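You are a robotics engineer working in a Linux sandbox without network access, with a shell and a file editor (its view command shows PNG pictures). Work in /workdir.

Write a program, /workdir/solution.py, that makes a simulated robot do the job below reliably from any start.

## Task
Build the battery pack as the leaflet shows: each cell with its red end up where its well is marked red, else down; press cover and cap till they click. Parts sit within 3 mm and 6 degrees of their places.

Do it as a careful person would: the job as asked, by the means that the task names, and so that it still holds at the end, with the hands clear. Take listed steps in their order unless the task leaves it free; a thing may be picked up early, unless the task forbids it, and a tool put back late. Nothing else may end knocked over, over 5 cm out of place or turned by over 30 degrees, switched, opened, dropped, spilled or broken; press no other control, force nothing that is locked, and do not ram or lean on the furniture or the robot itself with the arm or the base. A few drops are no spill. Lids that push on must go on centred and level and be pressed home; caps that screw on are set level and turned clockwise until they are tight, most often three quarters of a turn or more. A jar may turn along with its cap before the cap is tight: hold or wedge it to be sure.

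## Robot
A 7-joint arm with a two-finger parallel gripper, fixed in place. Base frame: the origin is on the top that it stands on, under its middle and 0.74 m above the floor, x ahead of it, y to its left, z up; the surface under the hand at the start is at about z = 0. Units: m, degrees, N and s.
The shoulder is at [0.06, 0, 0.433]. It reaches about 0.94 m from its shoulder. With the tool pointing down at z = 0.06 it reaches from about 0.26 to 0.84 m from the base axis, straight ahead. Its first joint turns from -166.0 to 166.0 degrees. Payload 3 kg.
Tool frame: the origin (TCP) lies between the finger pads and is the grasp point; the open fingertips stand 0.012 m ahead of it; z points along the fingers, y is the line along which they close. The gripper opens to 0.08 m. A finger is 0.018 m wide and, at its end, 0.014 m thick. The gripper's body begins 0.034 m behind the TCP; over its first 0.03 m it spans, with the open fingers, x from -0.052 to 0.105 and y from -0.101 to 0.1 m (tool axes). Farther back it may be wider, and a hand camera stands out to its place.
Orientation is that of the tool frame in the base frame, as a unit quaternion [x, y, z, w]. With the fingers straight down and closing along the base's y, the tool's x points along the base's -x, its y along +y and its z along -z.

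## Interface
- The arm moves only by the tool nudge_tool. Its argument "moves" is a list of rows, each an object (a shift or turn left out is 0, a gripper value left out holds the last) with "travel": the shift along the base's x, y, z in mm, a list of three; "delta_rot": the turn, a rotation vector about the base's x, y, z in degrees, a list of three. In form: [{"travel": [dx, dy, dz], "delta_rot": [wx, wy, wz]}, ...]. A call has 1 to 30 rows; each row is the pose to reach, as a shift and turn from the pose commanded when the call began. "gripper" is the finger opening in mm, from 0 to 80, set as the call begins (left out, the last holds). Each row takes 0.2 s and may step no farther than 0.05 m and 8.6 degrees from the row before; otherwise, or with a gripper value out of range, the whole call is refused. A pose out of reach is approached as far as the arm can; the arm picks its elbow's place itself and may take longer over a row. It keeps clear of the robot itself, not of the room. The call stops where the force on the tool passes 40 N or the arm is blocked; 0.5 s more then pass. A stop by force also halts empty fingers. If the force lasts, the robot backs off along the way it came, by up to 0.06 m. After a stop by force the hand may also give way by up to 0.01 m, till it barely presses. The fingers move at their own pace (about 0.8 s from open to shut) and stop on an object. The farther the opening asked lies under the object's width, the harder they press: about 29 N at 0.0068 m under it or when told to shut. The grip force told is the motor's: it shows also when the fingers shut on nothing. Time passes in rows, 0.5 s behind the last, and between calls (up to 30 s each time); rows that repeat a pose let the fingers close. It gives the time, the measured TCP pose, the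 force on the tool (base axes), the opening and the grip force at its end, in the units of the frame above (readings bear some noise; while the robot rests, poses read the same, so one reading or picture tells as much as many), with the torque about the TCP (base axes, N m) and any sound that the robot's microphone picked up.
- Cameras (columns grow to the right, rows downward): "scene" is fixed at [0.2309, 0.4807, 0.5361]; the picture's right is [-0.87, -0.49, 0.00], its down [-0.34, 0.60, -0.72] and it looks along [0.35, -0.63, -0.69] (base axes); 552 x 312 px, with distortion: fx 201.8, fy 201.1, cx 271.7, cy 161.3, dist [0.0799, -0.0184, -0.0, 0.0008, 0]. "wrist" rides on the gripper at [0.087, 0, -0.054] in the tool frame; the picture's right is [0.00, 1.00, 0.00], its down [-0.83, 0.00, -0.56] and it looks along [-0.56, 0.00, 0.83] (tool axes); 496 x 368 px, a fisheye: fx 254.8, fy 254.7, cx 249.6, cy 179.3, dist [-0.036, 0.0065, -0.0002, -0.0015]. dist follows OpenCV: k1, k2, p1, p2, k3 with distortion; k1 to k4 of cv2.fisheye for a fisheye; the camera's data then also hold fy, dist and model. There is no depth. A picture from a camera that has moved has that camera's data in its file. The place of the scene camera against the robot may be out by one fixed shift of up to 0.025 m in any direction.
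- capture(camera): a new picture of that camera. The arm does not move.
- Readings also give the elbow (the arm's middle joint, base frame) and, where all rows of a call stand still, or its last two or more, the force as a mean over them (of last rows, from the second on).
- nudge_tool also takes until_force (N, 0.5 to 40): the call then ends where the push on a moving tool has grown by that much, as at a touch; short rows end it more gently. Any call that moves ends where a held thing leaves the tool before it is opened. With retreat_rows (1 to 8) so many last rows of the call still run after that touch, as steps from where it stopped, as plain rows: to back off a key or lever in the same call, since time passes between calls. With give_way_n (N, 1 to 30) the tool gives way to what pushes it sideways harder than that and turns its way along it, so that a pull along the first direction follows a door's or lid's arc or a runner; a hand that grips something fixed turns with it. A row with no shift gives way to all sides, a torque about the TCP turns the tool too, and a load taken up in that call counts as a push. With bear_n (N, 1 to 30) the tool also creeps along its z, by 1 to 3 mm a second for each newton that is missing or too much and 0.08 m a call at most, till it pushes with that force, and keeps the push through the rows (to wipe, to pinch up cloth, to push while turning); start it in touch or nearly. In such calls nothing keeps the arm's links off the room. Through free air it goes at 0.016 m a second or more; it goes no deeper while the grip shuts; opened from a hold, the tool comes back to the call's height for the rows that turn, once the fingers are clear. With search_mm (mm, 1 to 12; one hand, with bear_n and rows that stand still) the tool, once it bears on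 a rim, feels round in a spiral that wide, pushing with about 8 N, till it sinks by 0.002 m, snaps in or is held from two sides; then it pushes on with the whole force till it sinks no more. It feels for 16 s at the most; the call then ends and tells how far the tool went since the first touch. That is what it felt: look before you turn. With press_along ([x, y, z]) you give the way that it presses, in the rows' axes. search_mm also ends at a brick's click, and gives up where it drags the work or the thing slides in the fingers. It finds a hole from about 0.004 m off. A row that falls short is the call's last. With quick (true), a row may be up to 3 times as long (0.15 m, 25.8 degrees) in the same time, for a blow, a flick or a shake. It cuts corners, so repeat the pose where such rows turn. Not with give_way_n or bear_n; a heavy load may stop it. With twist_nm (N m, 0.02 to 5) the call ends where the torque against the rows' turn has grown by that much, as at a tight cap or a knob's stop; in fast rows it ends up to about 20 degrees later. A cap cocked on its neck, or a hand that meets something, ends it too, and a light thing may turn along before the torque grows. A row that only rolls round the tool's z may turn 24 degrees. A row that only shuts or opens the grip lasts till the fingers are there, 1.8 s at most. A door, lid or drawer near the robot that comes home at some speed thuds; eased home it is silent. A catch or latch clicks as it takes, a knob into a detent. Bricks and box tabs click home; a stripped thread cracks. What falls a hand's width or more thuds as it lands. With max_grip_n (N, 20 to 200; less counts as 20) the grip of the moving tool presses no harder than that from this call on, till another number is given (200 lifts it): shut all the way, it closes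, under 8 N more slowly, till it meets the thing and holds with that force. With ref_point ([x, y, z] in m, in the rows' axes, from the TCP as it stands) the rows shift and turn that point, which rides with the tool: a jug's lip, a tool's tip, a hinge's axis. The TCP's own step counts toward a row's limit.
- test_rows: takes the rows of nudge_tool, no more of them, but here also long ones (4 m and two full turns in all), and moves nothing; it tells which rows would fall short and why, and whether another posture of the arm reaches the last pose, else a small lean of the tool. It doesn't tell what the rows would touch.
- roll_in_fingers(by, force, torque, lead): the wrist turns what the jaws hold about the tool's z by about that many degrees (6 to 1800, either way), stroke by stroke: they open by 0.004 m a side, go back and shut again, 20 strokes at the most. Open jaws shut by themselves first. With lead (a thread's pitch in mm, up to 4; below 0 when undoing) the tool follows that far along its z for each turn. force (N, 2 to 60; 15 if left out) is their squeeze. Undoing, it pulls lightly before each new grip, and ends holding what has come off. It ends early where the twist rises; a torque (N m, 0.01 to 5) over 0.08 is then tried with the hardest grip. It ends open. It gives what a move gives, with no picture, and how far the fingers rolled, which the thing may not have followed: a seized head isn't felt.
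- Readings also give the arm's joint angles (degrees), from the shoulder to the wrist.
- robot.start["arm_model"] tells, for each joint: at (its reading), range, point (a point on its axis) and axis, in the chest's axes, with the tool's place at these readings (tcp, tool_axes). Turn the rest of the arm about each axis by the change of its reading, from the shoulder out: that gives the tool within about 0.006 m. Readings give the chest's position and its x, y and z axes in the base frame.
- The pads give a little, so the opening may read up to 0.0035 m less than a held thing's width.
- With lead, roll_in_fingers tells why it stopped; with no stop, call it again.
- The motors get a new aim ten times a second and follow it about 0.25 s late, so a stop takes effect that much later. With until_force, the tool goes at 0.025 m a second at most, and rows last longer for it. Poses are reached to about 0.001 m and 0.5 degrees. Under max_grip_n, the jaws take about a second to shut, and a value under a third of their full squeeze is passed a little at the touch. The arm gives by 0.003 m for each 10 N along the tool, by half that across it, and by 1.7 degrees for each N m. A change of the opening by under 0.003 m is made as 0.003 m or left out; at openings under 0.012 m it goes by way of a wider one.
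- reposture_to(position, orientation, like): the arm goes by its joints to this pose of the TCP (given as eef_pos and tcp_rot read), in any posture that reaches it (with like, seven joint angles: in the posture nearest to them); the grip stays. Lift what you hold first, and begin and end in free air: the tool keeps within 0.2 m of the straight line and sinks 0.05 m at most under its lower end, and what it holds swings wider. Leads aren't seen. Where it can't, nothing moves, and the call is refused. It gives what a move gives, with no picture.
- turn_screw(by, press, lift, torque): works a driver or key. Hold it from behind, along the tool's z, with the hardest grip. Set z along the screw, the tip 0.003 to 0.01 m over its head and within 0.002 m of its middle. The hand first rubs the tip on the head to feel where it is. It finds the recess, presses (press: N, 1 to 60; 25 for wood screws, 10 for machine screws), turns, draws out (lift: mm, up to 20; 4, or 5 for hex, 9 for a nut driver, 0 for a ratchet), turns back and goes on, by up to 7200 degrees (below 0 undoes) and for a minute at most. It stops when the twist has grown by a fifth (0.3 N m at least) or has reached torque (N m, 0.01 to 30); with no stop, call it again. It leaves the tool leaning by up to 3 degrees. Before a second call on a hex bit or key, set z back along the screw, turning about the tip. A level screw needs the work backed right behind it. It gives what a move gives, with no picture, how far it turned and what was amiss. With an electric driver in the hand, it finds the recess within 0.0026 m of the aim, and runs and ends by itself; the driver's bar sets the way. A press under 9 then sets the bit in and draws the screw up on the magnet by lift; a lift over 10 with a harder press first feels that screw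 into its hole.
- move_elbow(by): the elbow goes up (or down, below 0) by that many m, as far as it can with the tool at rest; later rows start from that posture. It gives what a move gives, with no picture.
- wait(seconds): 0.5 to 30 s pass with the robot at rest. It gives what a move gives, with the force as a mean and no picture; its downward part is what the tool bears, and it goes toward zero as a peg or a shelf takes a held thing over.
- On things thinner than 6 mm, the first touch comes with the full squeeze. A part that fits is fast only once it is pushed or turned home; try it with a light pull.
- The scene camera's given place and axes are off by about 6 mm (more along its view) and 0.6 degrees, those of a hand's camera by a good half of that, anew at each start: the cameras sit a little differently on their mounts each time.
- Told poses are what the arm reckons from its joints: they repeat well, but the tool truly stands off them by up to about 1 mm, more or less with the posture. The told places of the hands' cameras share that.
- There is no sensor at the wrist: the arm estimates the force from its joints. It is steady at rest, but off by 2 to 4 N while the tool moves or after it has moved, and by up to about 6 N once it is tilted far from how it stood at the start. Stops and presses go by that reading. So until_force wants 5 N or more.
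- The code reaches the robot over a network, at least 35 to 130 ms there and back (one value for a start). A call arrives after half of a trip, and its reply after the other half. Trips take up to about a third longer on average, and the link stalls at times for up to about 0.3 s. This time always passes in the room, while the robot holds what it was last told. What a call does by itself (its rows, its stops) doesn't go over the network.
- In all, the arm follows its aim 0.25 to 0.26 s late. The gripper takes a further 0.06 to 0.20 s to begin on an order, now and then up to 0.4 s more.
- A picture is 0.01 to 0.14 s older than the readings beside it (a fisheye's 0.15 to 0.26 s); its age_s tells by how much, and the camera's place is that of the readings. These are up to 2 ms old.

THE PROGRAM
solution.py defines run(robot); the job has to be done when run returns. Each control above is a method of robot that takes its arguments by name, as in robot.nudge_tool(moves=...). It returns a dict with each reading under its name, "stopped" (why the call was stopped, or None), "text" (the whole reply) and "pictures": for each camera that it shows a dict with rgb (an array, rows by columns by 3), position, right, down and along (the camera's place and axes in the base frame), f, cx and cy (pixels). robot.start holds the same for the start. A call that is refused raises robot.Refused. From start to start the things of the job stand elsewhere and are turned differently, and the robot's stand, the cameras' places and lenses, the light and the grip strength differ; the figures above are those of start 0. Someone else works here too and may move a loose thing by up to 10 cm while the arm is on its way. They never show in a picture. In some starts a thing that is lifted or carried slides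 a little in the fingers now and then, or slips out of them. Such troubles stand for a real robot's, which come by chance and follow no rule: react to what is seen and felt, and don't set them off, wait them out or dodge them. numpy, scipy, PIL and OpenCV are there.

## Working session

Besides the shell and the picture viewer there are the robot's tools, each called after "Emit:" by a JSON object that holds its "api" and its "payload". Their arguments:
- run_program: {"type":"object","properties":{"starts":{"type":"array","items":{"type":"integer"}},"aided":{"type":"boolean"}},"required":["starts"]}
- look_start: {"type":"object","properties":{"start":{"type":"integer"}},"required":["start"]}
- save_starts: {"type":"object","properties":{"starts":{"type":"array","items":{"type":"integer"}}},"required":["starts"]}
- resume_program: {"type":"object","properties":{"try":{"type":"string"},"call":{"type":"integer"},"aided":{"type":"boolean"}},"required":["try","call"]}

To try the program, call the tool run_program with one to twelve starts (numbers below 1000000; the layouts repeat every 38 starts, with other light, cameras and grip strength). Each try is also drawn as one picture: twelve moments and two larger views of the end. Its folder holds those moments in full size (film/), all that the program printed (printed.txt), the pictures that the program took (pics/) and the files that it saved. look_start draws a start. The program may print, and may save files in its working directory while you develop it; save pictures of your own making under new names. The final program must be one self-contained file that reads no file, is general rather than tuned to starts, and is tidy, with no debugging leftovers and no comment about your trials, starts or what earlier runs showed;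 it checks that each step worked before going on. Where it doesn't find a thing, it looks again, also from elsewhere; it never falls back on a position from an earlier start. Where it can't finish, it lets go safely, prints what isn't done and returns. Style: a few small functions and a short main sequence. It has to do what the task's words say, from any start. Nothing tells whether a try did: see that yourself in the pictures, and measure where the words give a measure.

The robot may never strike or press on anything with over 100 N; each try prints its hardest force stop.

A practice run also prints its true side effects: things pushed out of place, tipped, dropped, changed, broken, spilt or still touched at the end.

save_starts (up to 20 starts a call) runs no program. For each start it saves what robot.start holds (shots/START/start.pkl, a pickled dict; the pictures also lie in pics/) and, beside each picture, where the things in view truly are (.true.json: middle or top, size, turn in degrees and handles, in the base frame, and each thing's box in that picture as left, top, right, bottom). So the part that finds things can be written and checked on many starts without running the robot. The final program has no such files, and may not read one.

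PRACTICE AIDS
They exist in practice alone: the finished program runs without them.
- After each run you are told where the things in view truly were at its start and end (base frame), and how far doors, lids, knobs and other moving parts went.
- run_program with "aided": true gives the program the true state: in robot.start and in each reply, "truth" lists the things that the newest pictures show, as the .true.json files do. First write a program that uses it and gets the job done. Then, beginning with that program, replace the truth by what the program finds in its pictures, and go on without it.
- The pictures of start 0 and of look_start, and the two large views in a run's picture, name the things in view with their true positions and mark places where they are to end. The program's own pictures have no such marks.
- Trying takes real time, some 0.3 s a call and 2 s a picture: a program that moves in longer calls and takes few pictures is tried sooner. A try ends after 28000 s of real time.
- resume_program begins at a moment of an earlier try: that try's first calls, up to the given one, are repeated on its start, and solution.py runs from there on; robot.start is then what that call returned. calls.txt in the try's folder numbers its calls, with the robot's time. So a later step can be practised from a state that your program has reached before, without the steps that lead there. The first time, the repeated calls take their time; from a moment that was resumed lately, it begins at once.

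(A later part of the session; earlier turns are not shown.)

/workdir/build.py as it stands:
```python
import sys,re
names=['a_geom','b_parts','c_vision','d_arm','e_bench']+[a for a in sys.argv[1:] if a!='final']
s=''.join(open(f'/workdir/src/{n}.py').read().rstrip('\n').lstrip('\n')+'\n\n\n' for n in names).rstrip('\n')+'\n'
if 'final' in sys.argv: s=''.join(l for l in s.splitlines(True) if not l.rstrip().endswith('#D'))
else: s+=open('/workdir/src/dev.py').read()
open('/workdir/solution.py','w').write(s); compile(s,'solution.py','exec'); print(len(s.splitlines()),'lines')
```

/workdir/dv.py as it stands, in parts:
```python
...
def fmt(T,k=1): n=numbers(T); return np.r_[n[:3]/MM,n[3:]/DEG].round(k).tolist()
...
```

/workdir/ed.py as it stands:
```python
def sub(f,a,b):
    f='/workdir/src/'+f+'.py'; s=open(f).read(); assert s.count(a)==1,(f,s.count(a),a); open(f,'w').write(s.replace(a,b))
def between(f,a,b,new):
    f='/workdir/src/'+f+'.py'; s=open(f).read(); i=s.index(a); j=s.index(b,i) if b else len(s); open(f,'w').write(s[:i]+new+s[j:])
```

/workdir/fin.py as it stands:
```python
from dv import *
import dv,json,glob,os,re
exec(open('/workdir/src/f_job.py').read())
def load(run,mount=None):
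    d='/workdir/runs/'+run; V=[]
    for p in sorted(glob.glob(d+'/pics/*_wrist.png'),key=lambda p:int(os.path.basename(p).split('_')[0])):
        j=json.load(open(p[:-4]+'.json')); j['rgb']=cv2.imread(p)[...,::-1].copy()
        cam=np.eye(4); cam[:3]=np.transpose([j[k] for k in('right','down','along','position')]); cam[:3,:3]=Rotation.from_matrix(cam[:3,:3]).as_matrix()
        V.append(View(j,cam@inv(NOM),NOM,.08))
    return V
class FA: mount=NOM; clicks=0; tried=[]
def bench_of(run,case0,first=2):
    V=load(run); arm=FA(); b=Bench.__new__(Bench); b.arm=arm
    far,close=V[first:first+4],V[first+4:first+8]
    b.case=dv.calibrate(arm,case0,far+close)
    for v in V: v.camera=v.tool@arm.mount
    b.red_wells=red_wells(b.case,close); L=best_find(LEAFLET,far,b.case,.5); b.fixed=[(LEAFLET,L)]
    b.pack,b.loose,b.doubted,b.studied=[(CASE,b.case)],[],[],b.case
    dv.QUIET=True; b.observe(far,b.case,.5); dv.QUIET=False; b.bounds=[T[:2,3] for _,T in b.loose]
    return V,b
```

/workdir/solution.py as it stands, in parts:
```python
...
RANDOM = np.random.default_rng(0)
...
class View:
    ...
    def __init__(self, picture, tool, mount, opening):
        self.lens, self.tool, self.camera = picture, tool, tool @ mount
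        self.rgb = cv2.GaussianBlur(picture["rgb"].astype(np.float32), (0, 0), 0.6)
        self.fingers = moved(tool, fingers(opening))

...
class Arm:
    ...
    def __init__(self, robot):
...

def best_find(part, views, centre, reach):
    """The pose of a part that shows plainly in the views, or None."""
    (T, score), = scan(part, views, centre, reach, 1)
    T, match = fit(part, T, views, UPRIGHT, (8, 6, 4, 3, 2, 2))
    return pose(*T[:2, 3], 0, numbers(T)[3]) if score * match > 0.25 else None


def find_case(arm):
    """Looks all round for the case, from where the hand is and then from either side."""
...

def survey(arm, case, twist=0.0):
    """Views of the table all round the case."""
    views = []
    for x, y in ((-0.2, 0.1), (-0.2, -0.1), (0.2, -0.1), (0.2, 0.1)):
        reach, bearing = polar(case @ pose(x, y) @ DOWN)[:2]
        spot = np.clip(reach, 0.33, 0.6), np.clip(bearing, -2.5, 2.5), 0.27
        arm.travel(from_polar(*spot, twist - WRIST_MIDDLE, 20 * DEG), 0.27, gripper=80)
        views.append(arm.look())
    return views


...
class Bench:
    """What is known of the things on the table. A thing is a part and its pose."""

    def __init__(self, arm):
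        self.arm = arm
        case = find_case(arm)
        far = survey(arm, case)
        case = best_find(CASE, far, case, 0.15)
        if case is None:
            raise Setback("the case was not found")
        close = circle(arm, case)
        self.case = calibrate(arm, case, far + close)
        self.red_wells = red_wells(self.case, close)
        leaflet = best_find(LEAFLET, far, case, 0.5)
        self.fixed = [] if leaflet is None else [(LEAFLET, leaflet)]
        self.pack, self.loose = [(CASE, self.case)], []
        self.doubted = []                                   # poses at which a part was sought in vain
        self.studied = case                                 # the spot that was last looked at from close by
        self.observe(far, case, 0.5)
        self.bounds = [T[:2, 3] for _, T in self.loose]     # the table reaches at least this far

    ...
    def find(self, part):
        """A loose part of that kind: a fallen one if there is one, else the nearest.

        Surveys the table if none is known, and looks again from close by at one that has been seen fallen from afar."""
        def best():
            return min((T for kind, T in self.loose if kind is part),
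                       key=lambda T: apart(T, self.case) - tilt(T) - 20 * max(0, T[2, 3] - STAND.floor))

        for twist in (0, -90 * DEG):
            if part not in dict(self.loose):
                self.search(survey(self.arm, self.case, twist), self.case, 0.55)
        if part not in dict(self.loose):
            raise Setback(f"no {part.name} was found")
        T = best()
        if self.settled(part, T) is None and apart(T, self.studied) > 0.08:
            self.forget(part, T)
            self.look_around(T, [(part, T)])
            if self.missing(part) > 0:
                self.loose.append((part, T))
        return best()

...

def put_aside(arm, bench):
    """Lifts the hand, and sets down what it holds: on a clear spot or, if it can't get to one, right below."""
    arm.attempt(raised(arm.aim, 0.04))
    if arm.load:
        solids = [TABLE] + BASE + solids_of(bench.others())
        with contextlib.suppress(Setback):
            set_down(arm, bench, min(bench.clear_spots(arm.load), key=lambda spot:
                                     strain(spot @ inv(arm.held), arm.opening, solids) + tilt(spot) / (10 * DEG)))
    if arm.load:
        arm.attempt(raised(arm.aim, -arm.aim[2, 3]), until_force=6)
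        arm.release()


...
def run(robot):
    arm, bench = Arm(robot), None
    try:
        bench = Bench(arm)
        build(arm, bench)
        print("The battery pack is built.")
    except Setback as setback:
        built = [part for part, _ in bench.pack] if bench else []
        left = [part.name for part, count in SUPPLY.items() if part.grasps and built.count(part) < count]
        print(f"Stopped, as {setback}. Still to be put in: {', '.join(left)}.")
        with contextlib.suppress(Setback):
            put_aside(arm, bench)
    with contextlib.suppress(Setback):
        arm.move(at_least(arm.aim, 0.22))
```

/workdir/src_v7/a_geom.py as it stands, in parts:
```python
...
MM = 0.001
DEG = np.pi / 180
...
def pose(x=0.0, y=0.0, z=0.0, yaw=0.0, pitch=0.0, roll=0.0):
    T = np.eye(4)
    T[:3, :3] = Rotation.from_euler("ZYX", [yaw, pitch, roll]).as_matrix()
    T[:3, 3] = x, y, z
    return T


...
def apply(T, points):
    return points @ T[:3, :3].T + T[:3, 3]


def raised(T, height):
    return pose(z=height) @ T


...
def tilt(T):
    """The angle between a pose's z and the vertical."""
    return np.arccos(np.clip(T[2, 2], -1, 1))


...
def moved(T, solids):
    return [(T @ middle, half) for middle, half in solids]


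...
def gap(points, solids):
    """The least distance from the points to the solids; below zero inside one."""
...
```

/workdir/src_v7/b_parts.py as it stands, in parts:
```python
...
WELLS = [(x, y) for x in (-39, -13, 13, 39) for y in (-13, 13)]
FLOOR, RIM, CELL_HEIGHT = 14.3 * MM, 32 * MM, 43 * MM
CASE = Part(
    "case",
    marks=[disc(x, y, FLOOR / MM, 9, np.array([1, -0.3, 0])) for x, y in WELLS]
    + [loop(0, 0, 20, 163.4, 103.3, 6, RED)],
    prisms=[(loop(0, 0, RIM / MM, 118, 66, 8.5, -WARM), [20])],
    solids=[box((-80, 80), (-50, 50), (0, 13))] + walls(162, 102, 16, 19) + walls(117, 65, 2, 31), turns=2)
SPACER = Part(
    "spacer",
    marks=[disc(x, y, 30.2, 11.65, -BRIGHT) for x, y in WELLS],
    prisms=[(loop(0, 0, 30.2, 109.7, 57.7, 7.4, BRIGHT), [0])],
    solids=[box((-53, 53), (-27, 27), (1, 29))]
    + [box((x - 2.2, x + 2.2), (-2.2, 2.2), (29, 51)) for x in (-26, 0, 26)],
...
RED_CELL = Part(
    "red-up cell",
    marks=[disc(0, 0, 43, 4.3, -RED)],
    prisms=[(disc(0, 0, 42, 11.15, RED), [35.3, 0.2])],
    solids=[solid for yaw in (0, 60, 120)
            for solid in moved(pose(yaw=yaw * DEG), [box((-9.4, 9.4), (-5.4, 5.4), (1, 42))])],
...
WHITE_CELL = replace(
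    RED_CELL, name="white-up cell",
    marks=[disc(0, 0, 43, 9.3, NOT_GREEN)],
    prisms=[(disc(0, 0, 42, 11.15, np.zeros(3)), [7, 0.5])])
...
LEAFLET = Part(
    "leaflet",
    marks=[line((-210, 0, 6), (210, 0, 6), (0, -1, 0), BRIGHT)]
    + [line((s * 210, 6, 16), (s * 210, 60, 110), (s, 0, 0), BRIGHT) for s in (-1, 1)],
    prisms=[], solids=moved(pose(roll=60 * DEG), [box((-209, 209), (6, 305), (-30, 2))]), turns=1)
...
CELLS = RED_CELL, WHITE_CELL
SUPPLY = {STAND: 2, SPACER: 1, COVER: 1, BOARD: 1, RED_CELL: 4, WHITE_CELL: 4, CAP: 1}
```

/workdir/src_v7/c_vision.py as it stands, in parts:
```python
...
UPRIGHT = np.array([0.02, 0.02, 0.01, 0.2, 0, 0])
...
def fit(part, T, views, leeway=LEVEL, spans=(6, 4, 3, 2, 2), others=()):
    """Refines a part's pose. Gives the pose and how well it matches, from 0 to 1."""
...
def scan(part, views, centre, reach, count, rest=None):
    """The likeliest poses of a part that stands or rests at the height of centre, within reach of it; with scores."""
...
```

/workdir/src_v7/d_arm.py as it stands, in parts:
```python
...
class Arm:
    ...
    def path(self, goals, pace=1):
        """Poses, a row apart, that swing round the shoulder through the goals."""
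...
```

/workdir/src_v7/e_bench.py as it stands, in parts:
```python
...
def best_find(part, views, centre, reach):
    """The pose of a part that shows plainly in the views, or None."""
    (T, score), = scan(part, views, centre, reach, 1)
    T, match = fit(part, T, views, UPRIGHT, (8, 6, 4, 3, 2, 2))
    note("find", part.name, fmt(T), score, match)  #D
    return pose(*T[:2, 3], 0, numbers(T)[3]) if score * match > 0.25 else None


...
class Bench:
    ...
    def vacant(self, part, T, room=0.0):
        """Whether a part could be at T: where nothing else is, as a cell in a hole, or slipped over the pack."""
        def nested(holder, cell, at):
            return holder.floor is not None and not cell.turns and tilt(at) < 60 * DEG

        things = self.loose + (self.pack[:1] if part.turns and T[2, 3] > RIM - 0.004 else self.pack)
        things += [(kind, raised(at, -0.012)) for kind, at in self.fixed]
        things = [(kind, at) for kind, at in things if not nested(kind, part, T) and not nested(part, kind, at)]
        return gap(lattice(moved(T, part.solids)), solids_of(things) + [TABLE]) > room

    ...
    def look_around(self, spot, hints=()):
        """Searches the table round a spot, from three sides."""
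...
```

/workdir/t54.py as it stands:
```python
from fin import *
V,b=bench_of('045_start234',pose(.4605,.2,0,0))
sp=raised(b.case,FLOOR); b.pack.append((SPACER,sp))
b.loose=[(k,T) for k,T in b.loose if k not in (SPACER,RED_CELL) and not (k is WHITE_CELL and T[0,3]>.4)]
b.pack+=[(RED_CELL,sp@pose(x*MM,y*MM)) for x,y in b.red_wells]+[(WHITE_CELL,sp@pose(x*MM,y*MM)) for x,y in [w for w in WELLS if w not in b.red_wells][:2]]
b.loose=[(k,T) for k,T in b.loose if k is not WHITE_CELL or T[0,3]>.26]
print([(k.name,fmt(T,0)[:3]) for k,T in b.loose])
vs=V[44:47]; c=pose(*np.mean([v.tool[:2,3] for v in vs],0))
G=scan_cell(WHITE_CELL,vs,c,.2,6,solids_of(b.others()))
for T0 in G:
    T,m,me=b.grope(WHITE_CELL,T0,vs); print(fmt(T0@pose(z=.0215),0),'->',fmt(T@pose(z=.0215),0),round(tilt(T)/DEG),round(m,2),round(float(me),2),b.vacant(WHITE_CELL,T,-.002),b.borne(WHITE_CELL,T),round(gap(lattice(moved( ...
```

View /workdir/v/m.png

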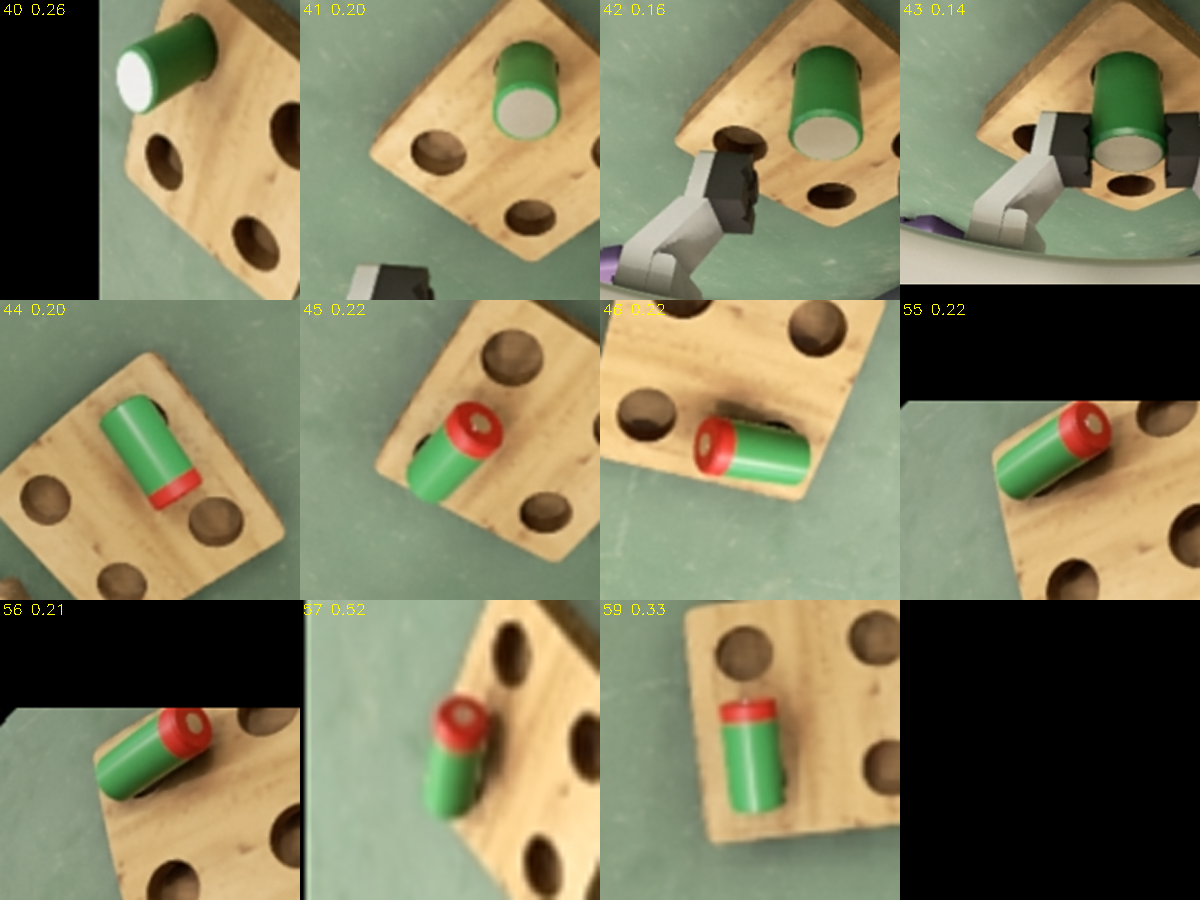

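```bash
cd /workdir && cp -r src src_v7b 2>/dev/null; python - <<'EOF'
from ed import *
sub('e_bench','''        def nested(holder, cell, at):
            return holder.floor is not None and not cell.turns and tilt(at) < 60 * DEG
''','''        def nested(holder, place, cell, at):
            above = gap(apply(at, np.array([[0, 0, CELL_HEIGHT / 2]])), moved(place, holder.solids[:1])) > 0.004
            return holder.floor is not None and cell in CELLS and (above or tilt(at) < 60 * DEG)
''')
sub('e_bench','''        things = [(kind, at) for kind, at in things if not nested(kind, part, T) and not nested(part, kind, at)]
''','''        things = [thing for thing in things if not nested(*thing, part, T) and not nested(part, T, *thing)]
''')
EOF
python t54.py; grep -n "solids=" src/b_parts.py
```

```text
calib [2.0, 1.2, -1.2, 0.3, -0.2, -0.5] [460.5, 199.7, 0.0, 0.0, 0.0, 0.0] 0.83
find leaflet [502.7, 426.0, -0.8, 1.9, 0.0, 0.0] 0.84 1.00
[('cell stand', [557.0, 72.0, -0.0]), ('cell stand', [255.0, 161.0, -0.0]), ('cover', [616.0, 325.0, 0.0]), ('link board', [428.0, 362.0, 0.0]), ('white-up cell', [282.0, 134.0, 5.0]), ('cap', [177.0, 328.0, -0.0])]
[323.0, 119.0, 51.0, -21.0, 66.0, 0.0] -> [281.0, 136.0, 33.0, -158.0, 82.0, -138.0] 96 0.65 0.0 False True -5.3
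[579.0, 50.0, 27.0, -169.0, 77.0, 180.0] -> [579.0, 50.0, 27.0, -156.0, 76.0, -169.0] 104 0.73 3.0 True True -3.5
[432.0, 137.0, 80.0, 66.0, 72.0, 180.0] -> [435.0, 133.0, 85.0, 93.0, 50.0, -176.0] 130 0.28 0.0 True False 76.5
[341.0, 123.0, 66.0, 171.0, 79.0, 180.0] -> [282.0, 136.0, 37.0, -163.0, 11.0, -168.0] 164 0.61 0.61 False True -5.2
[582.0, 45.0, 42.0, -13.0, 41.0, 0.0] -> [579.0, 50.0, 27.0, -95.0, 52.0, -113.0] 104 0.72 2.99 True True -4.6
[358.0, 61.0, -1.0, -12.0, 79.0, 0.0] -> [341.0, 57.0, 1.0, 1.0, 83.0, 2.0] 83 0.05 0.0 False True 49.1
126:    solids=[box((-80, 80), (-50, 50), (0, 13))] + walls(162, 102, 16, 19) + walls(117, 65, 2, 31), turns=2)
131:    solids=[box((-53, 53), (-27, 27), (1, 29))]
138:    solids=[solid for yaw in (0, 60, 120)
155:    solids=[box((-50, 50), (-24, 24), (0.5, 1.5)), box((15, 37), (-9.5, 9.5), (2, 45))],
161:    solids=[box((-56, 56), (-30, 30), (1, 38)), box((10.5, 41.5), (-13, 13), (38, 71))],
170:    solids=[box((-18, 18), (-16, 16), (1, 14))],
180:    solids=[box((-48, 48), (-48, 48), (0, 16.5))], turns=4, floor=5 * MM)
185:    prisms=[], solids=moved(pose(roll=60 * DEG), [box((-209, 209), (6, 305), (-30, 2))]), turns=1)
```

```bash
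cd /workdir && cat > t57.py <<'EOF'
from fin import *
import sys
for run in sorted(glob.glob('runs/04[015]_start*')):
    run=os.path.basename(run); V=load(run)
    # first find
    k=1; case=None
    while case is None and k<6:
        case=best_find(CASE,[V[k]],pose(*V[k].tool[:2,3]),.45); k+=1
    dv.QUIET=False
    far=V[k:k+4]
    (T,score),=scan(CASE,far,case,.15,1); T2,m=fit(CASE,T,far,UPRIGHT,(8,6,4,3,2,2))
    print('==',run,k,fmt(case),fmt(T2),round(float(score),2),round(m,2),round(float(score*m),2))
EOF
python t57.py | grep -v "^find" ; python t57.py | grep "^find" | awk '{print $(NF-1)*$NF}' | sort -n | tr '\n' ' '
```

```text
== 040_start210 2 [411.9, 251.4, 0.0, -0.0, 0.0, 0.0] [410.7, 251.7, -0.7, 0.0, 0.0, 0.0] 0.79 0.82 0.65
== 040_start211 3 [352.6, 243.5, 0.0, -0.4, 0.0, 0.0] [363.2, 251.9, -13.0, -0.4, -0.0, 0.0] 0.4 0.67 0.27
== 040_start212 2 [454.1, 198.7, 0.0, -0.0, 0.0, 0.0] [458.0, 196.7, 4.2, 0.1, 0.0, -0.0] 0.74 0.69 0.51
== 040_start213 2 [408.7, 251.1, 0.0, 0.0, 0.0, 0.0] [407.6, 249.5, -4.6, 0.0, 0.0, 0.0] 0.74 0.75 0.55
== 040_start214 3 [146.7, 506.0, 0.0, 45.0, 0.0, 0.0] [152.9, 502.9, 1.7, 45.1, 0.0, 0.0] 0.8 0.65 0.52
== 040_start215 2 [408.2, 246.0, 0.0, -0.2, 0.0, 0.0] [411.6, 245.1, -2.1, -0.1, 0.0, 0.0] 0.81 0.67 0.54
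== 040_start216 2 [458.3, 197.6, 0.0, -0.0, 0.0, 0.0] [459.7, 198.5, 0.5, 0.1, 0.0, 0.0] 0.78 0.78 0.6
== 040_start217 2 [461.9, 199.7, 0.0, -0.2, 0.0, 0.0] [461.4, 200.5, -0.7, -0.2, 0.0, 0.0] 0.77 0.78 0.61
== 040_start218 2 [407.9, 242.7, 0.0, -0.1, 0.0, 0.0] [411.1, 244.9, 1.9, 0.1, 0.0, -0.0] 0.78 0.63 0.49
== 040_start219 2 [458.4, 200.3, 0.0, -0.6, 0.0, 0.0] [458.6, 199.9, 3.9, 0.0, -0.0, -0.0] 0.74 0.5 0.37
== 041_start220 2 [453.6, 195.0, 0.0, -0.6, 0.0, 0.0] [456.7, 193.7, 3.4, -0.4, 0.0, -0.0] 0.75 0.49 0.37
== 041_start221 2 [457.8, 202.7, 0.0, 179.5, 0.0, 0.0] [465.1, 201.5, 0.7, -0.2, 0.0, 0.0] 0.78 0.64 0.5
== 041_start222 2 [307.1, 247.6, 0.0, 0.1, 0.0, 0.0] [312.8, 250.0, 4.2, 0.1, 0.0, 0.0] 0.7 0.58 0.41
== 041_start223 2 [456.7, 250.2, 0.0, 0.2, 0.0, 0.0] [460.9, 249.1, 3.7, 0.2, 0.0, 0.0] 0.76 0.73 0.55
== 041_start224 2 [468.0, -116.6, 0.0, 134.9, 0.0, 0.0] [466.5, -116.4, -3.0, 134.7, -0.0, 0.0] 0.79 0.78 0.62
== 041_start225 2 [404.2, 246.7, 0.0, 0.2, 0.0, 0.0] [408.7, 244.7, 5.6, 0.2, 0.0, 0.0] 0.72 0.65 0.47
== 041_start226 2 [449.8, 196.5, 0.0, 0.3, 0.0, 0.0] [455.8, 196.3, 11.1, 0.3, 0.0, 0.0] 0.58 0.67 0.39
== 041_start227 2 [463.4, 200.7, 0.0, 0.0, 0.0, 0.0] [461.9, 199.7, -9.1, -0.0, 0.0, 0.0] 0.6 0.76 0.45
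== 041_start228 2 [411.0, 245.8, 0.0, -0.5, 0.0, 0.0] [413.7, 246.6, -0.6, -0.2, 0.0, 0.0] 0.77 0.58 0.45
== 045_start229 2 [459.6, 196.1, 0.0, -0.1, 0.0, 0.0] [460.3, 196.8, 2.2, -0.1, 0.0, 0.0] 0.77 0.74 0.57
== 045_start230 2 [458.7, 192.6, 0.0, -0.1, 0.0, 0.0] [460.7, 193.4, -0.6, 0.0, 0.0, 0.0] 0.77 0.63 0.49
== 045_start231 2 [198.8, -361.4, 0.0, 90.2, 0.0, 0.0] [198.9, -359.9, 2.9, 89.8, 0.0, 0.0] 0.72 0.56 0.4
== 045_start232 2 [462.5, 146.9, 0.0, -0.0, 0.0, 0.0] [462.8, 148.8, -0.7, -0.0, -0.0, 0.0] 0.79 0.74 0.58
== 045_start233 2 [353.5, 248.0, 0.0, 0.6, 0.0, 0.0] [358.9, 245.9, 10.1, 0.0, 0.0, 0.0] 0.48 0.45 0.22
== 045_start234 2 [456.5, 199.3, 0.0, 0.2, 0.0, 0.0] [456.9, 196.7, -0.3, 0.2, 0.0, 0.0] 0.78 0.69 0.54
== 045_start235 3 [310.6, -40.6, 0.0, 45.0, 0.0, 0.0] [308.9, -40.0, -1.3, 44.8, 0.0, 0.0] 0.85 0.64 0.55
== 045_start236 2 [176.2, 469.7, 0.0, 45.1, 0.0, 0.0] [177.9, 461.2, -1.0, 44.9, 0.0, 0.0] 0.77 0.56 0.43
== 045_start237 2 [408.5, 198.3, 0.0, 179.6, 0.0, 0.0] [409.7, 198.6, 1.1, -0.1, 0.0, 0.0] 0.78 0.79 0.62
== 045_start248 2 [409.2, 253.7, 0.0, -0.0, 0.0, 0.0] [412.0, 252.1, -1.6, -0.1, 0.0, 0.0] 0.74 0.6 0.44
0.0308 0.1225 0.238 0.2847 0.3 0.3075 0.3382 0.3456 0.3504 0.369 0.3822 0.392 0.395 0.4455 0.4592 0.4648 0.504 0.5133 0.52 0.5304 0.5312 0.5418 0.5628 0.5628 0.5925 0.612 0.6232 0.6314 0.6375 0.6478 0.6552 0.6643 
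```

```bash
cd /workdir && python - <<'EOF'
from ed import *
sub('e_bench','''def best_find(part, views, centre, reach):''','''def best_find(part, views, centre, reach, least=0.25):''')
sub('e_bench','''if score * match > 0.25 else None''','''if score * match > least else None''')
sub('e_bench','''def survey(arm, case, twist=0.0):''','''def survey(arm, case, twist):''')
sub('e_bench','''    def __init__(self, arm):
        self.arm = arm
        case = find_case(arm)
        far = survey(arm, case)
        case = best_find(CASE, far, case, 0.15)
''','''    def __init__(self, arm, twist):
        self.arm = arm
        case = find_case(arm)
        far = survey(arm, case, twist)
        case = best_find(CASE, far, case, 0.15, least=0.1)  # the views disagree until the mount is measured
''')
sub('e_bench','''        for twist in (0, -90 * DEG):
            if part not in dict(self.loose):''','''        for twist in (0, RANDOM.uniform(-140, -40) * DEG):
            if part not in dict(self.loose):''')
sub('f_job','''def put_aside(arm, bench):''','''def take_stock(arm):
    """Finds the case and the parts. If that fails, it looks again with the hand turned otherwise."""
    for twist in (0, -90 * DEG):
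        try:
            return Bench(arm, twist)
        except Setback as setback:
            print(f"Looking again, as {setback}.")
    return Bench(arm, -45 * DEG)


def put_aside(arm, bench):''')
sub('f_job','''        bench = Bench(arm)
''','''        bench = take_stock(arm)
''')
EOF
grep -n "Bench(\|survey(" src/*.py; python build.py final f_job; awk 'length>120' solution.py; wc -l solution.py; python -c "import solution"
```

```text
src/e_bench.py:25:def survey(arm, case, twist):
src/e_bench.py:121:        far = survey(arm, case, twist)
src/e_bench.py:324:                self.search(survey(self.arm, self.case, twist), self.case, 0.55)
src/f_job.py:227:            return Bench(arm, twist)
src/f_job.py:230:    return Bench(arm, -45 * DEG)
src/x_fall.py:32:    arm = Arm(robot); bench = Bench(arm); bench.fresh = None
src/x_fit.py:3:    bench = Bench(arm)
src/x_survey.py:4:    far = survey(arm, case)
1312 lines
1312 solution.py
```

Emit:
{"api": "run_program", "payload": {"starts": [233,234], "aided": true}}

```text
start 233: the program ran to its end; ended at 387 s after 312 calls; force stops 0; side effects: none; picture: runs/046_start233/film.png
truly, at the start (base frame, m): cell spacer middle [0.194, 0.373, 0.026], turned -121.0 degrees; battery cell middle [0.289, 0.016, 0.022], turned -6.0 degrees; battery cell middle [0.229, 0.138, 0.027], turned -167.0 degrees; battery cell middle [0.216, 0.278, 0.022], turned 12.0 degrees; battery cell middle [0.294, 0.098, 0.027], turned -167.0 degrees; battery cell middle [0.488, 0.195, 0.027], turned 169.0 degrees; battery cell middle [0.493, 0.023, 0.022], turned -82.0 degrees; battery cell middle [0.498, 0.248, 0.027], turned 169.0 degrees; battery cell middle [0.54, 0.313, 0.022], turned 13.0 degrees;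 link board middle [0.324, 0.397, 0.023], turned -162.0 degrees; battery cover middle [0.545, 0.404, 0.036], turned -34.0 degrees; terminal cap middle [0.077, 0.354, 0.008], turned -123.0 degrees; battery pack leaflet middle [0.36, 0.574, 0.133], turned 0.0 degrees; battery case middle [0.363, 0.25, 0.021], turned 0.0 degrees; cell stand middle [0.262, 0.118, 0.009], turned 13.0 degrees
truly, at the end (base frame, m): battery cover middle [0.361, 0.249, 0.068], turned 0.0 degrees; terminal cap middle [0.387, 0.249, 0.1], turned -180.0 degrees; battery case middle [0.363, 0.249, 0.021], turned 0.0 degrees; cell stand middle [0.519, 0.217, 0.009], turned -11.0 degrees; cell stand middle [0.262, 0.118, 0.009], turned 13.0 degrees; battery pack leaflet middle [0.36, 0.574, 0.133], turned 0.0 degrees; upper drill shell middle [0.753, 0.271, 0.015], turned 0.0 degrees
The battery pack is built.

start 234: the program ran to its end; ended at 711 s after 446 calls; force stops 0; side effects: none; picture: runs/046_start234/film.png
truly, at the start (base frame, m): cell spacer middle [0.294, 0.301, 0.026], turned 33.0 degrees; battery cell middle [0.216, 0.044, 0.022], turned -179.0 degrees; battery cell middle [0.227, 0.187, 0.027], turned -177.0 degrees; battery cell middle [0.425, 0.29, 0.022], turned -149.0 degrees; battery cell middle [0.283, 0.135, 0.027], turned -177.0 degrees; battery cell middle [0.538, 0.038, 0.027], turned -165.0 degrees; battery cell middle [0.65, 0.152, 0.022], turned 62.0 degrees; battery cell middle [0.523, 0.09, 0.027], turned -165.0 degrees; battery cell middle [0.704, 0.142, 0.022], turned -172.0 degrees; link board middle [0.428, 0.362, 0.023], turned -18.0 degrees; battery cover middle [0.616, 0.325, 0.036], turned 31.0 degrees; terminal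 cap middle [0.177, 0.328, 0.008], turned -19.0 degrees; cell stand middle [0.255, 0.161, 0.009], turned 3.0 degrees; battery case middle [0.463, 0.2, 0.021], turned 0.0 degrees; battery pack leaflet middle [0.499, 0.523, 0.133], turned 2.0 degrees; cell stand middle [0.556, 0.072, 0.009], turned 15.0 degrees
truly, at the end (base frame, m): battery cover middle [0.46, 0.199, 0.068], turned 0.0 degrees; terminal cap middle [0.486, 0.199, 0.1], turned 0.0 degrees; battery case middle [0.463, 0.199, 0.021], turned 0.0 degrees; cell stand middle [0.556, 0.071, 0.009], turned 15.0 degrees; cell stand middle [0.254, 0.161, 0.009], turned 3.0 degrees; battery pack leaflet middle [0.499, 0.523, 0.133], turned 2.0 degrees; upper drill shell middle [0.853, 0.22, 0.015], turned 0.0 degrees
Trying again, as the red-up cell slipped from the fingers.
Trying again, as the red-up cell slipped from the fingers.
Trying again, as the hand met something over the red-up cell.
The battery pack is built.
```

```bash
cd /workdir && ls runs/045_start234/pics | grep wrist.png | sed -n 42,47p; sed -n 168,200p runs/045_start234/calls.txt; cat build.py; cat src/x_fall.py
```

```text
183_wrist.png
186_wrist.png
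189_wrist.png
195_wrist.png
199_wrist.png
202_wrist.png
168 219.3 s nudge_tool
169 219.3 s test_rows
170 224.5 s nudge_tool
171 224.6 s capture
172 224.7 s test_rows
173 229.2 s nudge_tool
174 229.3 s capture
175 229.4 s test_rows
176 234.0 s nudge_tool
177 234.1 s capture
178 249.0 s test_rows
179 249.1 s test_rows
180 249.2 s test_rows
181 254.4 s nudge_tool
182 256.7 s nudge_tool
183 256.8 s capture
184 261.3 s nudge_tool
185 261.4 s capture
186 263.0 s nudge_tool
187 264.4 s nudge_tool
188 264.5 s capture
189 264.6 s test_rows
190 268.1 s nudge_tool
191 268.2 s capture
192 270.4 s nudge_tool
193 271.4 s nudge_tool
194 272.2 s nudge_tool
195 273.3 s nudge_tool
196 274.5 s nudge_tool
197 275.6 s nudge_tool
198 275.7 s capture
199 277.0 s test_rows
200 277.1 s test_rows
import sys,re
names=['a_geom','b_parts','c_vision','d_arm','e_bench']+[a for a in sys.argv[1:] if a!='final']
s=''.join(open(f'/workdir/src/{n}.py').read().rstrip('\n').lstrip('\n')+'\n\n\n' for n in names).rstrip('\n')+'\n'
if 'final' in sys.argv: s=''.join(l for l in s.splitlines(True) if not l.rstrip().endswith('#D'))
else: s+=open('/workdir/src/dev.py').read()
open('/workdir/solution.py','w').write(s); compile(s,'solution.py','exec'); print(len(s.splitlines()),'lines')
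import random
RNG = random.Random()
QUEUE = []
KEY = {SPACER: 'spacer', BOARD: 'board', COVER: 'cover', CAP: 'cap'}
def truth_of(arm, part):
    for entry in LOG[::-1]:
        for t in entry[5] or []:
            if KEY.get(part, '?') in t['name']: return t['centre'], t['yaw'], t.get('tilt')
def next_step(bench):
    if bench.fresh: note('LANDED', bench.fresh.name, truth_of(bench.arm, bench.fresh)); bench.fresh = None
    return (QUEUE[0], CASE, pose(z=0.05)) if QUEUE else None
def insert(arm, bench, guide, offset):
    part = QUEUE.pop(0)
    note('RECOVERED', part.name, truth_of(arm, part)); arm.tried = []
    if not QUEUE or QUEUE[0] is not part:
        return put_aside(arm, bench)
    solids = [TABLE] + BASE + solids_of(bench.others())
    loose = solids_of([(k, T) for k, T in bench.loose if k is not STAND]) + BASE
    for _ in range(3000):
        spot = bench.case @ pose(RNG.uniform(-.22, .22), RNG.uniform(-.16, .2))
        tool = pose(*spot[:2, 3], RNG.uniform(0.1, 0.15), RNG.uniform(0, 7), RNG.uniform(-1, 1), RNG.uniform(-.7, .7)) @ DOWN
        P = apply(tool @ arm.held, lattice(part.solids))
        if tilt(tool @ arm.held) > 35 * DEG and strain(tool, .08, solids) < 4.5 and gap(P, solids) > 0.015 and gap(P * [1, 1, 0.2], loose) > 0.04 and arm.reaches(tool, .2): break
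    else: return put_aside(arm, bench)
    bench.cross(tool); arm.move(tool); arm.load = None
    arm.state = arm.robot.nudge_tool(moves=arm.rows([arm.aim] * 3), gripper=80)
    bench.fresh = part
    note('DROP', part.name, fmt(tool @ arm.held))
    raise Tossed()
class Tossed(Exception): pass
def run(robot):
    arm = Arm(robot); bench = Bench(arm); bench.fresh = None
    global print
    print = lambda *a: None
    for part, count in PLAN:
        QUEUE[:] = [part] * (count + 1)
        while QUEUE:
            try: build(arm, bench)
            except Tossed:
                spot = arm.pose; put_aside(arm, bench)
                try: bench.look_around(spot)
                except Setback as s: note('SETBACK in look', s)
            except Setback as s:
                note('FAILED', part.name, s, truth_of(arm, part)); QUEUE.clear(); put_aside(arm, bench)
PLAN = [(CAP, 4), (COVER, 3), (BOARD, 3), (SPACER, 3)]
```

```bash
cd /workdir && grep capture runs/045_start234/calls.txt | sed -n 41,47p; cat > t58.py <<'EOF'
from fin import *
V,b=bench_of('045_start234',pose(.4605,.2,0,0))
sp=raised(b.case,FLOOR); b.pack.append((SPACER,sp))
b.loose=[(k,T) for k,T in b.loose if k not in (SPACER,RED_CELL) and not (k is WHITE_CELL and T[0,3]>.4)]
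b.pack+=[(RED_CELL,sp@pose(x*MM,y*MM)) for x,y in b.red_wells]+[(WHITE_CELL,sp@pose(x*MM,y*MM)) for x,y in [w for w in WELLS if w not in b.red_wells][:2]]
b.loose=[(k,T) for k,T in b.loose if k is not WHITE_CELL or T[0,3]>.26]
L=lambda th:[(k.name,T.tolist()) for k,T in th]
S=dict(mount=b.arm.mount.tolist(),case=b.case.tolist(),red=b.red_wells,fixed=L(b.fixed),pack=L(b.pack),loose=L(b.loose),bounds=[x.tolist() for x in b.bounds])
open('src/x_res.py','w').write('S = '+repr(S)+'''
def take_stock(arm):
    K = {p.name: p for p in [*SUPPLY, CASE, LEAFLET]}
    b = Bench.__new__(Bench); b.arm = arm; arm.mount = np.array(S['mount']); b.case = np.array(S['case']); b.red_wells = S['red']
    b.fixed, b.pack, b.loose = ([(K[n], np.array(T)) for n, T in S[k]] for k in ('fixed', 'pack', 'loose'))
    b.doubted, b.studied, b.bounds = [], b.case, [np.array(x) for x in S['bounds']]
    spot = arm.pose; put_aside(arm, b); b.look_around(spot)
    return b
''')
EOF
python t58.py; python build.py f_job x_res
```

```text
160 209.3 s capture
162 213.9 s capture
165 217.0 s capture
171 224.6 s capture
174 229.3 s capture
177 234.1 s capture
183 256.8 s capture
calib [2.0, 1.2, -1.2, 0.3, -0.2, -0.5] [460.5, 199.7, 0.0, 0.0, 0.0, 0.0] 0.83
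find leaflet [502.7, 426.0, -0.8, 1.9, 0.0, 0.0] 0.84 1.00
1383 lines
```

Emit:
{"api": "resume_program", "payload": {"try": "045_start234", "call": 167, "aided": true}}

```text
start 234: the program ran to its end; ended at 219 s after 0 calls; force stops 0; side effects: none; picture: runs/047_start234/film.png
truly, at the start (base frame, m): cell spacer middle [0.294, 0.301, 0.026], turned 33.0 degrees; battery cell middle [0.216, 0.044, 0.022], turned -179.0 degrees; battery cell middle [0.227, 0.187, 0.027], turned -177.0 degrees; battery cell middle [0.425, 0.29, 0.022], turned -149.0 degrees; battery cell middle [0.283, 0.135, 0.027], turned -177.0 degrees; battery cell middle [0.538, 0.038, 0.027], turned -165.0 degrees; battery cell middle [0.65, 0.152, 0.022], turned 62.0 degrees; battery cell middle [0.523, 0.09, 0.027], turned -165.0 degrees; battery cell middle [0.704, 0.142, 0.022], turned -172.0 degrees; link board middle [0.428, 0.362, 0.023], turned -18.0 degrees; battery cover middle [0.616, 0.325, 0.036], turned 31.0 degrees; terminal cap middle [0.177, 0.328, 0.008], turned -19.0 degrees; cell stand middle [0.255, 0.161, 0.009], turned 3.0 degrees; battery case middle [0.463, 0.2, 0.021], turned 0.0 degrees; battery pack leaflet middle [0.499, 0.523, 0.133], turned 2.0 degrees; cell stand middle [0.556, 0.072, 0.009], turned 15.0 degrees
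truly, at the end (base frame, m): cell spacer middle [0.46, 0.198, 0.04], turned 0.0 degrees; battery cell middle [0.499, 0.185, 0.036], turned -119.0 degrees; battery cell middle [0.227, 0.187, 0.027], turned -177.0 degrees; battery cell middle [0.422, 0.212, 0.036], turned -118.0 degrees; battery cell middle [0.283, 0.135, 0.027], turned -177.0 degrees; battery cell middle [0.579, 0.05, 0.028], turned 54.0 degrees; battery cell middle [0.448, 0.185, 0.036], turned 92.0 degrees; battery cell middle [0.421, 0.185, 0.036], turned -165.0 degrees; battery cell middle [0.474, 0.211, 0.036], turned -143.0 degrees; link board middle [0.428, 0.362, 0.023], turned -18.0 degrees; battery cover middle [0.616, 0.325, 0.036], turned 31.0 degrees; terminal cap middle [0.177, 0.328, 0.008], turned -19.0 degrees; cell stand middle [0.556, 0.071, 0.009], turned 15.0 degrees; battery case middle [0.463, 0.199, 0.021], turned 0.0 degrees; cell stand middle [0.255, 0.161, 0.009], turned 3.0 degrees; upper drill shell middle [0.853, 0.22, 0.015], turned 0.0 degrees
KeyError: 'wrist'
```

```bash
cd /workdir && sed -i 's/\[:2\]\]$/[:1]]/; /T\[0,3\]>.26/d' t58.py && python t58.py && python build.py f_job x_res && grep -o "'white-up cell'" src/x_res.py | wc -l
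```

```text
calib [2.0, 1.2, -1.2, 0.3, -0.2, -0.5] [460.5, 199.7, 0.0, 0.0, 0.0, 0.0] 0.83
find leaflet [502.7, 426.0, -0.8, 1.9, 0.0, 0.0] 0.84 1.00
1383 lines
2
```

Emit:
{"api": "resume_program", "payload": {"try": "045_start234", "call": 171, "aided": true}}

```text
start 234: the program ran to its end; ended at 769 s after 278 calls; force stops 0; side effects: none; picture: runs/048_start234/film.png
truly, at the start (base frame, m): cell spacer middle [0.294, 0.301, 0.026], turned 33.0 degrees; battery cell middle [0.216, 0.044, 0.022], turned -179.0 degrees; battery cell middle [0.227, 0.187, 0.027], turned -177.0 degrees; battery cell middle [0.425, 0.29, 0.022], turned -149.0 degrees; battery cell middle [0.283, 0.135, 0.027], turned -177.0 degrees; battery cell middle [0.538, 0.038, 0.027], turned -165.0 degrees; battery cell middle [0.65, 0.152, 0.022], turned 62.0 degrees; battery cell middle [0.523, 0.09, 0.027], turned -165.0 degrees; battery cell middle [0.704, 0.142, 0.022], turned -172.0 degrees; link board middle [0.428, 0.362, 0.023], turned -18.0 degrees; battery cover middle [0.616, 0.325, 0.036], turned 31.0 degrees; terminal cap middle [0.177, 0.328, 0.008], turned -19.0 degrees; cell stand middle [0.255, 0.161, 0.009], turned 3.0 degrees; battery case middle [0.463, 0.2, 0.021], turned 0.0 degrees; battery pack leaflet middle [0.499, 0.523, 0.133], turned 2.0 degrees; cell stand middle [0.556, 0.072, 0.009], turned 15.0 degrees
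truly, at the end (base frame, m): battery cover middle [0.461, 0.199, 0.068], turned 0.0 degrees; terminal cap middle [0.487, 0.199, 0.1], turned 0.0 degrees; battery case middle [0.463, 0.199, 0.021], turned 0.0 degrees; cell stand middle [0.556, 0.071, 0.009], turned 15.0 degrees; cell stand middle [0.255, 0.161, 0.009], turned 3.0 degrees; battery pack leaflet middle [0.499, 0.523, 0.133], turned 2.0 degrees; upper drill shell middle [0.853, 0.22, 0.015], turned 0.0 degrees
Trying again, as the white-up cell slipped from the fingers.
Trying again, as the white-up cell is not where it was seen.
Trying again, as the white-up cell is not where it was seen.
Trying again, as the hand could not get at the white-up cell.
The battery pack is built.
```

```bash
cd /workdir && cat n.sh; ls runs/048_start234; ./n.sh 048_start234 1 140 | cut -c1-170 | grep -v "seen \(cell stand\|cover\|cap\|link\)" | head -90
```

```text
#!/bin/bash
# n.sh run from to [pattern] [width]
P=${4:-"  seen|track|in hand|lowered|seated|peck|unwound|cand|gripper.: 0.0"}
awk -v a=$2 -v b=$3 '{n=substr($1,2,length($1)-2)+0} n>=a && n<=b' runs/$1/notes.txt | grep -v -E "$P" | sed "s/{.out of reach, approached as far as the arm can.: //; s/(1 is at the shoulder)//" | cut -c1-${5:-200}
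calls.txt
film
film.png
log.pkl
notes.txt
pics
printed.txt
solution.py
[3] == white-up cell [-13.0, 13.0, 0.0]
[3]   plan white-up cell [558.2, 45.3, 32.8, -166.7, 75.7, -180.0] grasp [-5.5, 0.0, 21.5, 0.0, -90.0, 0.0] cost 0.85 0.10 unreached 0 0 twists [37. 28.]
[5]   near [558.8, 45.3, 32.8, -166.6, 75.7, -180.0] 0.73
[6]   gripped [0.9, -0.0, -0.2, -0.4, -0.5, -0.1] 0.57
[7]    mv t=286 {'until_force': 6} err [-0.1 -0.1 11.6] TOUCH  F [1.5, 0.1, 0.9] w 21.20 40.70
[8] == white-up cell [-13.0, 13.0, 0.0]
[8]   plan white-up cell [691.9, 144.8, 11.0, 30.2, 90.0, 0.0] grasp [-5.5, 0.0, 21.5, 90.0, 0.0, -90.0] cost 0.22 0.01 unreached 2 0 twists [-62.   3.]
[10]   near [690.9, 144.3, 11.0, 30.5, 90.0, 0.0] 0.49
[11]   gripped [-0.2, 0.1, -0.1, -1.1, -0.1, -0.3] 0.60
[11] SETBACK the white-up cell slipped from the fingers [554.8, 256.4, 100.5, -71.4, 0.2, 179.9]
[14] == white-up cell [-13.0, 13.0, 0.0]
[14]   plan white-up cell [563.9, 248.8, 10.6, 21.6, 90.0, -0.0] grasp [-5.5, 0.0, 21.5, -90.0, 0.0, 90.0] cost 13.22 0.12 unreached 0 0 twists [140.  34.]
[16]   near [563.1, 249.6, 10.6, 20.2, 90.0, -0.0] 0.37
[16] SETBACK the white-up cell is not where it was seen [583.2, 257.0, 37.8, 111.8, -0.1, -179.9]
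[19] == white-up cell [-13.0, 13.0, 0.0]
[19]   plan white-up cell [564.3, 248.8, 10.2, 21.4, 89.1, -0.0] grasp [-5.5, 0.0, 21.5, -90.0, 0.0, 90.0] cost 13.44 0.12 unreached 0 0 twists [140.  34.]
[21]   near [564.3, 248.0, 10.2, 22.8, 89.1, 0.0] 0.33
[21] SETBACK the white-up cell is not where it was seen [584.1, 256.6, 38.5, 111.6, -0.1, 179.1]
[24] == white-up cell [-13.0, 13.0, 0.0]
[24]   draw white-up cell [563.8, 249.2, 10.4, -68.7, 22.8, -89.4] [ 42. -42.   0.] ([583.7, 257.2, 33.1, 75.0, 0.0, 0.0], np.float64(0.032197331583691556))
[24]    mv t=479 {'gripper': 0} err [-0.  -0.1  0.2]   F [1.3, 1.2, 0.3] w 0.00 29.30
[24]    mv t=483 {'until_force': 5} err [ 0.2 -0.  13.4] TOUCH  F [2.2, 0.8, -0.3] w 0.00 29.50
[24]    mv t=486 {'bear_n': 5, 'press_along': [0, 0, -1]} err [ 0.1  0.1 -3.1]   F [1.7, 1.4, 0.1] w 0.00 29.80
[24] SETBACK the hand could not get at the white-up cell [626.3, 214.9, 31.4, -105.0, -0.2, 179.9]
[27] == white-up cell [-13.0, 13.0, 0.0]
[27]   plan white-up cell [591.7, 235.6, 10.9, 20.9, 89.7, -0.0] grasp [-5.5, 0.0, 21.5, 90.0, 0.0, -90.0] cost 0.94 0.09 unreached 0 0 twists [-42.  26.]
[29]   near [591.5, 236.2, 10.9, 20.3, 89.7, -0.0] 0.66
[30]   gripped [-0.8, 0.2, 0.4, 0.5, -0.1, 0.1] 0.56
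[31]    mv t=555 {'until_force': 6} err [-1.   0.5 12.2] TOUCH  F [1.4, 0.2, 0.7] w 42.30 40.50
[32] == white-up cell [-13.0, 13.0, 0.0]
[32]   plan white-up cell [694.7, 146.8, 11.0, -59.6, 90.0, 0.0] grasp [-5.5, 0.0, 36.0, 180.0, 60.0, -0.0] cost 2.86 3.20 unreached 0 0 twists [-65. -58.]
[34]   near [694.0, 147.2, 11.0, -59.8, 90.0, 0.0] 0.53
[35]   gripped [4.5, 0.6, -2.3, 3.6, -0.3, 2.1] 0.59
[36]   SLID [-2.8, -0.3, 2.3, 0.0, 10.0, -0.0] 0.46
[36]    mv t=598 {'until_force': 6} err [ 0.3 -0.2  6.1] TOUCH  F [2.7, 2.0, 2.0] w 21.20 41.10
[37] == white-up cell [-13.0, 13.0, 0.0]
[37]   unwinding [23.9, -7.2, 23.8, 152.1, 5.0, 34.4, -48.4]
[37]   plan white-up cell [325.0, 284.2, 0.0, 90.0, 0.0, 0.0] grasp [0.0, 0.0, 44.0, 0.0, 0.0, 0.0] cost 0.01 0.37 unreached 0 0 twists [  2. -16.]
[39]   near [325.2, 283.9, -0.0, 90.0, 0.0, 0.0] 0.86
[40]   gripped [0.5, 0.1, 0.3, 0.3, 0.2, -0.1] 0.73
[42] == white-up cell [13.0, -13.0, 0.0]
[42]   plan white-up cell [282.2, 134.2, 5.0, 90.0, 0.0, 0.0] grasp [0.0, 0.0, 44.0, 0.0, 0.0, 0.0] cost 1.34 0.39 unreached 0 0 twists [-14. -21.]
[44]   near [282.8, 135.1, 5.0, 90.0, 0.0, 0.0] 0.87
[45]   gripped [-0.1, 0.0, 0.4, -0.2, 0.2, -0.2] 0.56
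[47] == white-up cell [39.0, 13.0, 0.0]
[47]   plan white-up cell [226.5, 187.0, 5.0, 180.0, 0.0, 0.0] grasp [0.0, 0.0, 44.0, 0.0, -15.0, 0.0] cost 1.05 0.91 unreached 0 0 twists [-87.  11.]
[49]   near [226.6, 186.5, 5.0, 180.0, 0.0, 0.0] 0.71
[50]   gripped [-0.2, 0.2, -0.2, 0.2, 0.1, -0.1] 0.64
[52] == link board [0.0, 0.0, 43.0]
[52]   plan link board [428.3, 361.9, -0.0, -18.4, 0.0, 0.0] grasp [26.0, 0.0, 42.0, 90.0, 0.0, 0.0] cost 0.05 0.07 unreached 0 0 twists [ 15. -20.]
[54]   near [427.9, 361.7, 0.0, -18.2, 0.0, 0.0] 0.79
[55]   gripped [0.4, 0.1, -0.2, -0.7, 0.0, 0.0] 0.63
[56]   SLID [1.1, 0.0, -1.0, -0.8, -0.7, -0.3] 0.68
[58] == cover [0.0, 0.0, 17.7]
[58]   plan cover [616.3, 325.7, 0.0, 30.4, 0.0, 0.0] grasp [26.0, 0.0, 68.0, 90.0, 0.0, 0.0] cost 0.16 0.07 unreached 0 0 twists [-45. -20.]
[60]   near [616.1, 324.8, 0.0, 30.6, 0.0, 0.0] 0.73
[61]   gripped [-0.1, -0.3, 0.5, 0.2, -0.1, -0.2] 0.60
[62]    mv t=727 {'until_force': 6} err [-0.2  0.1  4. ] TOUCH  F [0.5, 0.1, -0.1] w 33.30 40.80
[62]    mv t=729 {'until_force': 6} err [ 0.  -0.2  4.5] TOUCH  F [1.5, -0.5, 0.2] w 33.30 41.10
[63]   SLID [0.7, -0.2, -0.7, 0.0, -0.3, 0.0] 0.64
[63]    mv t=732 {'until_force': 6} err [0.5 0.3 2.9] TOUCH  F [1.1, 0.6, 0.5] w 33.30 41.50
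[63]    mv t=734 {'bear_n': 12, 'press_along': [0, 0, -1]} err [ 1.   0.4 -0.3]   F [-0.6, -0.2, 11.1] w 33.30 40.90
[63]    mv t=737 {'bear_n': 20, 'press_along': [0, 0, -1]} err [-0.3  0.3 -1.1]  {'heard': 'snap'} F [-4.8, -1.6, 19.3] w 33.30 40.30
[63]    mv t=740 {} err [-0.4 -0.2 -7.6]   F [0.6, -0.2, 0.9] w 41.20 0.00
[64] == cap [26.0, 0.0, 60.5]
[64]   plan cap [176.9, 327.7, -0.0, -18.8, 0.0, 0.0] grasp [0.0, 0.0, 17.0, 90.0, 0.0, 0.0] cost 0.15 0.07 unreached 0 0 twists [ 44. -20.]
[64]    mv t=744 {'gripper': 59.0} err [-0.8 -1.  -7.7]   F [1.9, -0.2, -0.3] w 59.20 0.00
[66]   near [176.7, 327.6, 0.0, -18.8, 0.0, 0.0] 0.91
[67]   gripped [0.7, 0.0, -0.3, -0.5, 0.1, -0.1] 0.71
[69]    mv t=763 {'until_force': 6} err [0.6 0.6 1.7] TOUCH  F [0.9, -0.7, 0.5] w 40.00 40.60
[69]    mv t=765 {'bear_n': 12, 'press_along': [0, 0, -1]} err [ 0.5  0.8 -1.4]  {'heard': 'snap'} F [-3.3, -2.5, 13.4] w 40.00 41.30
[69]    mv t=768 {} err [ 0.  -0.5 -4.8]   F [1.9, -0.2, 0.8] w 48.10 0.10
[70]    mv t=769 {} err [ 0.  -0.5 -4.6]   F [0.0, -0.4, 0.1] w 48.10 0.20
[70] cpu 201.63
```

```bash
cd /workdir && python build.py final f_job && cp solution.py final_v8.py && rm -rf src_v8 && cp -r src src_v8
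```

```text
1312 lines
```

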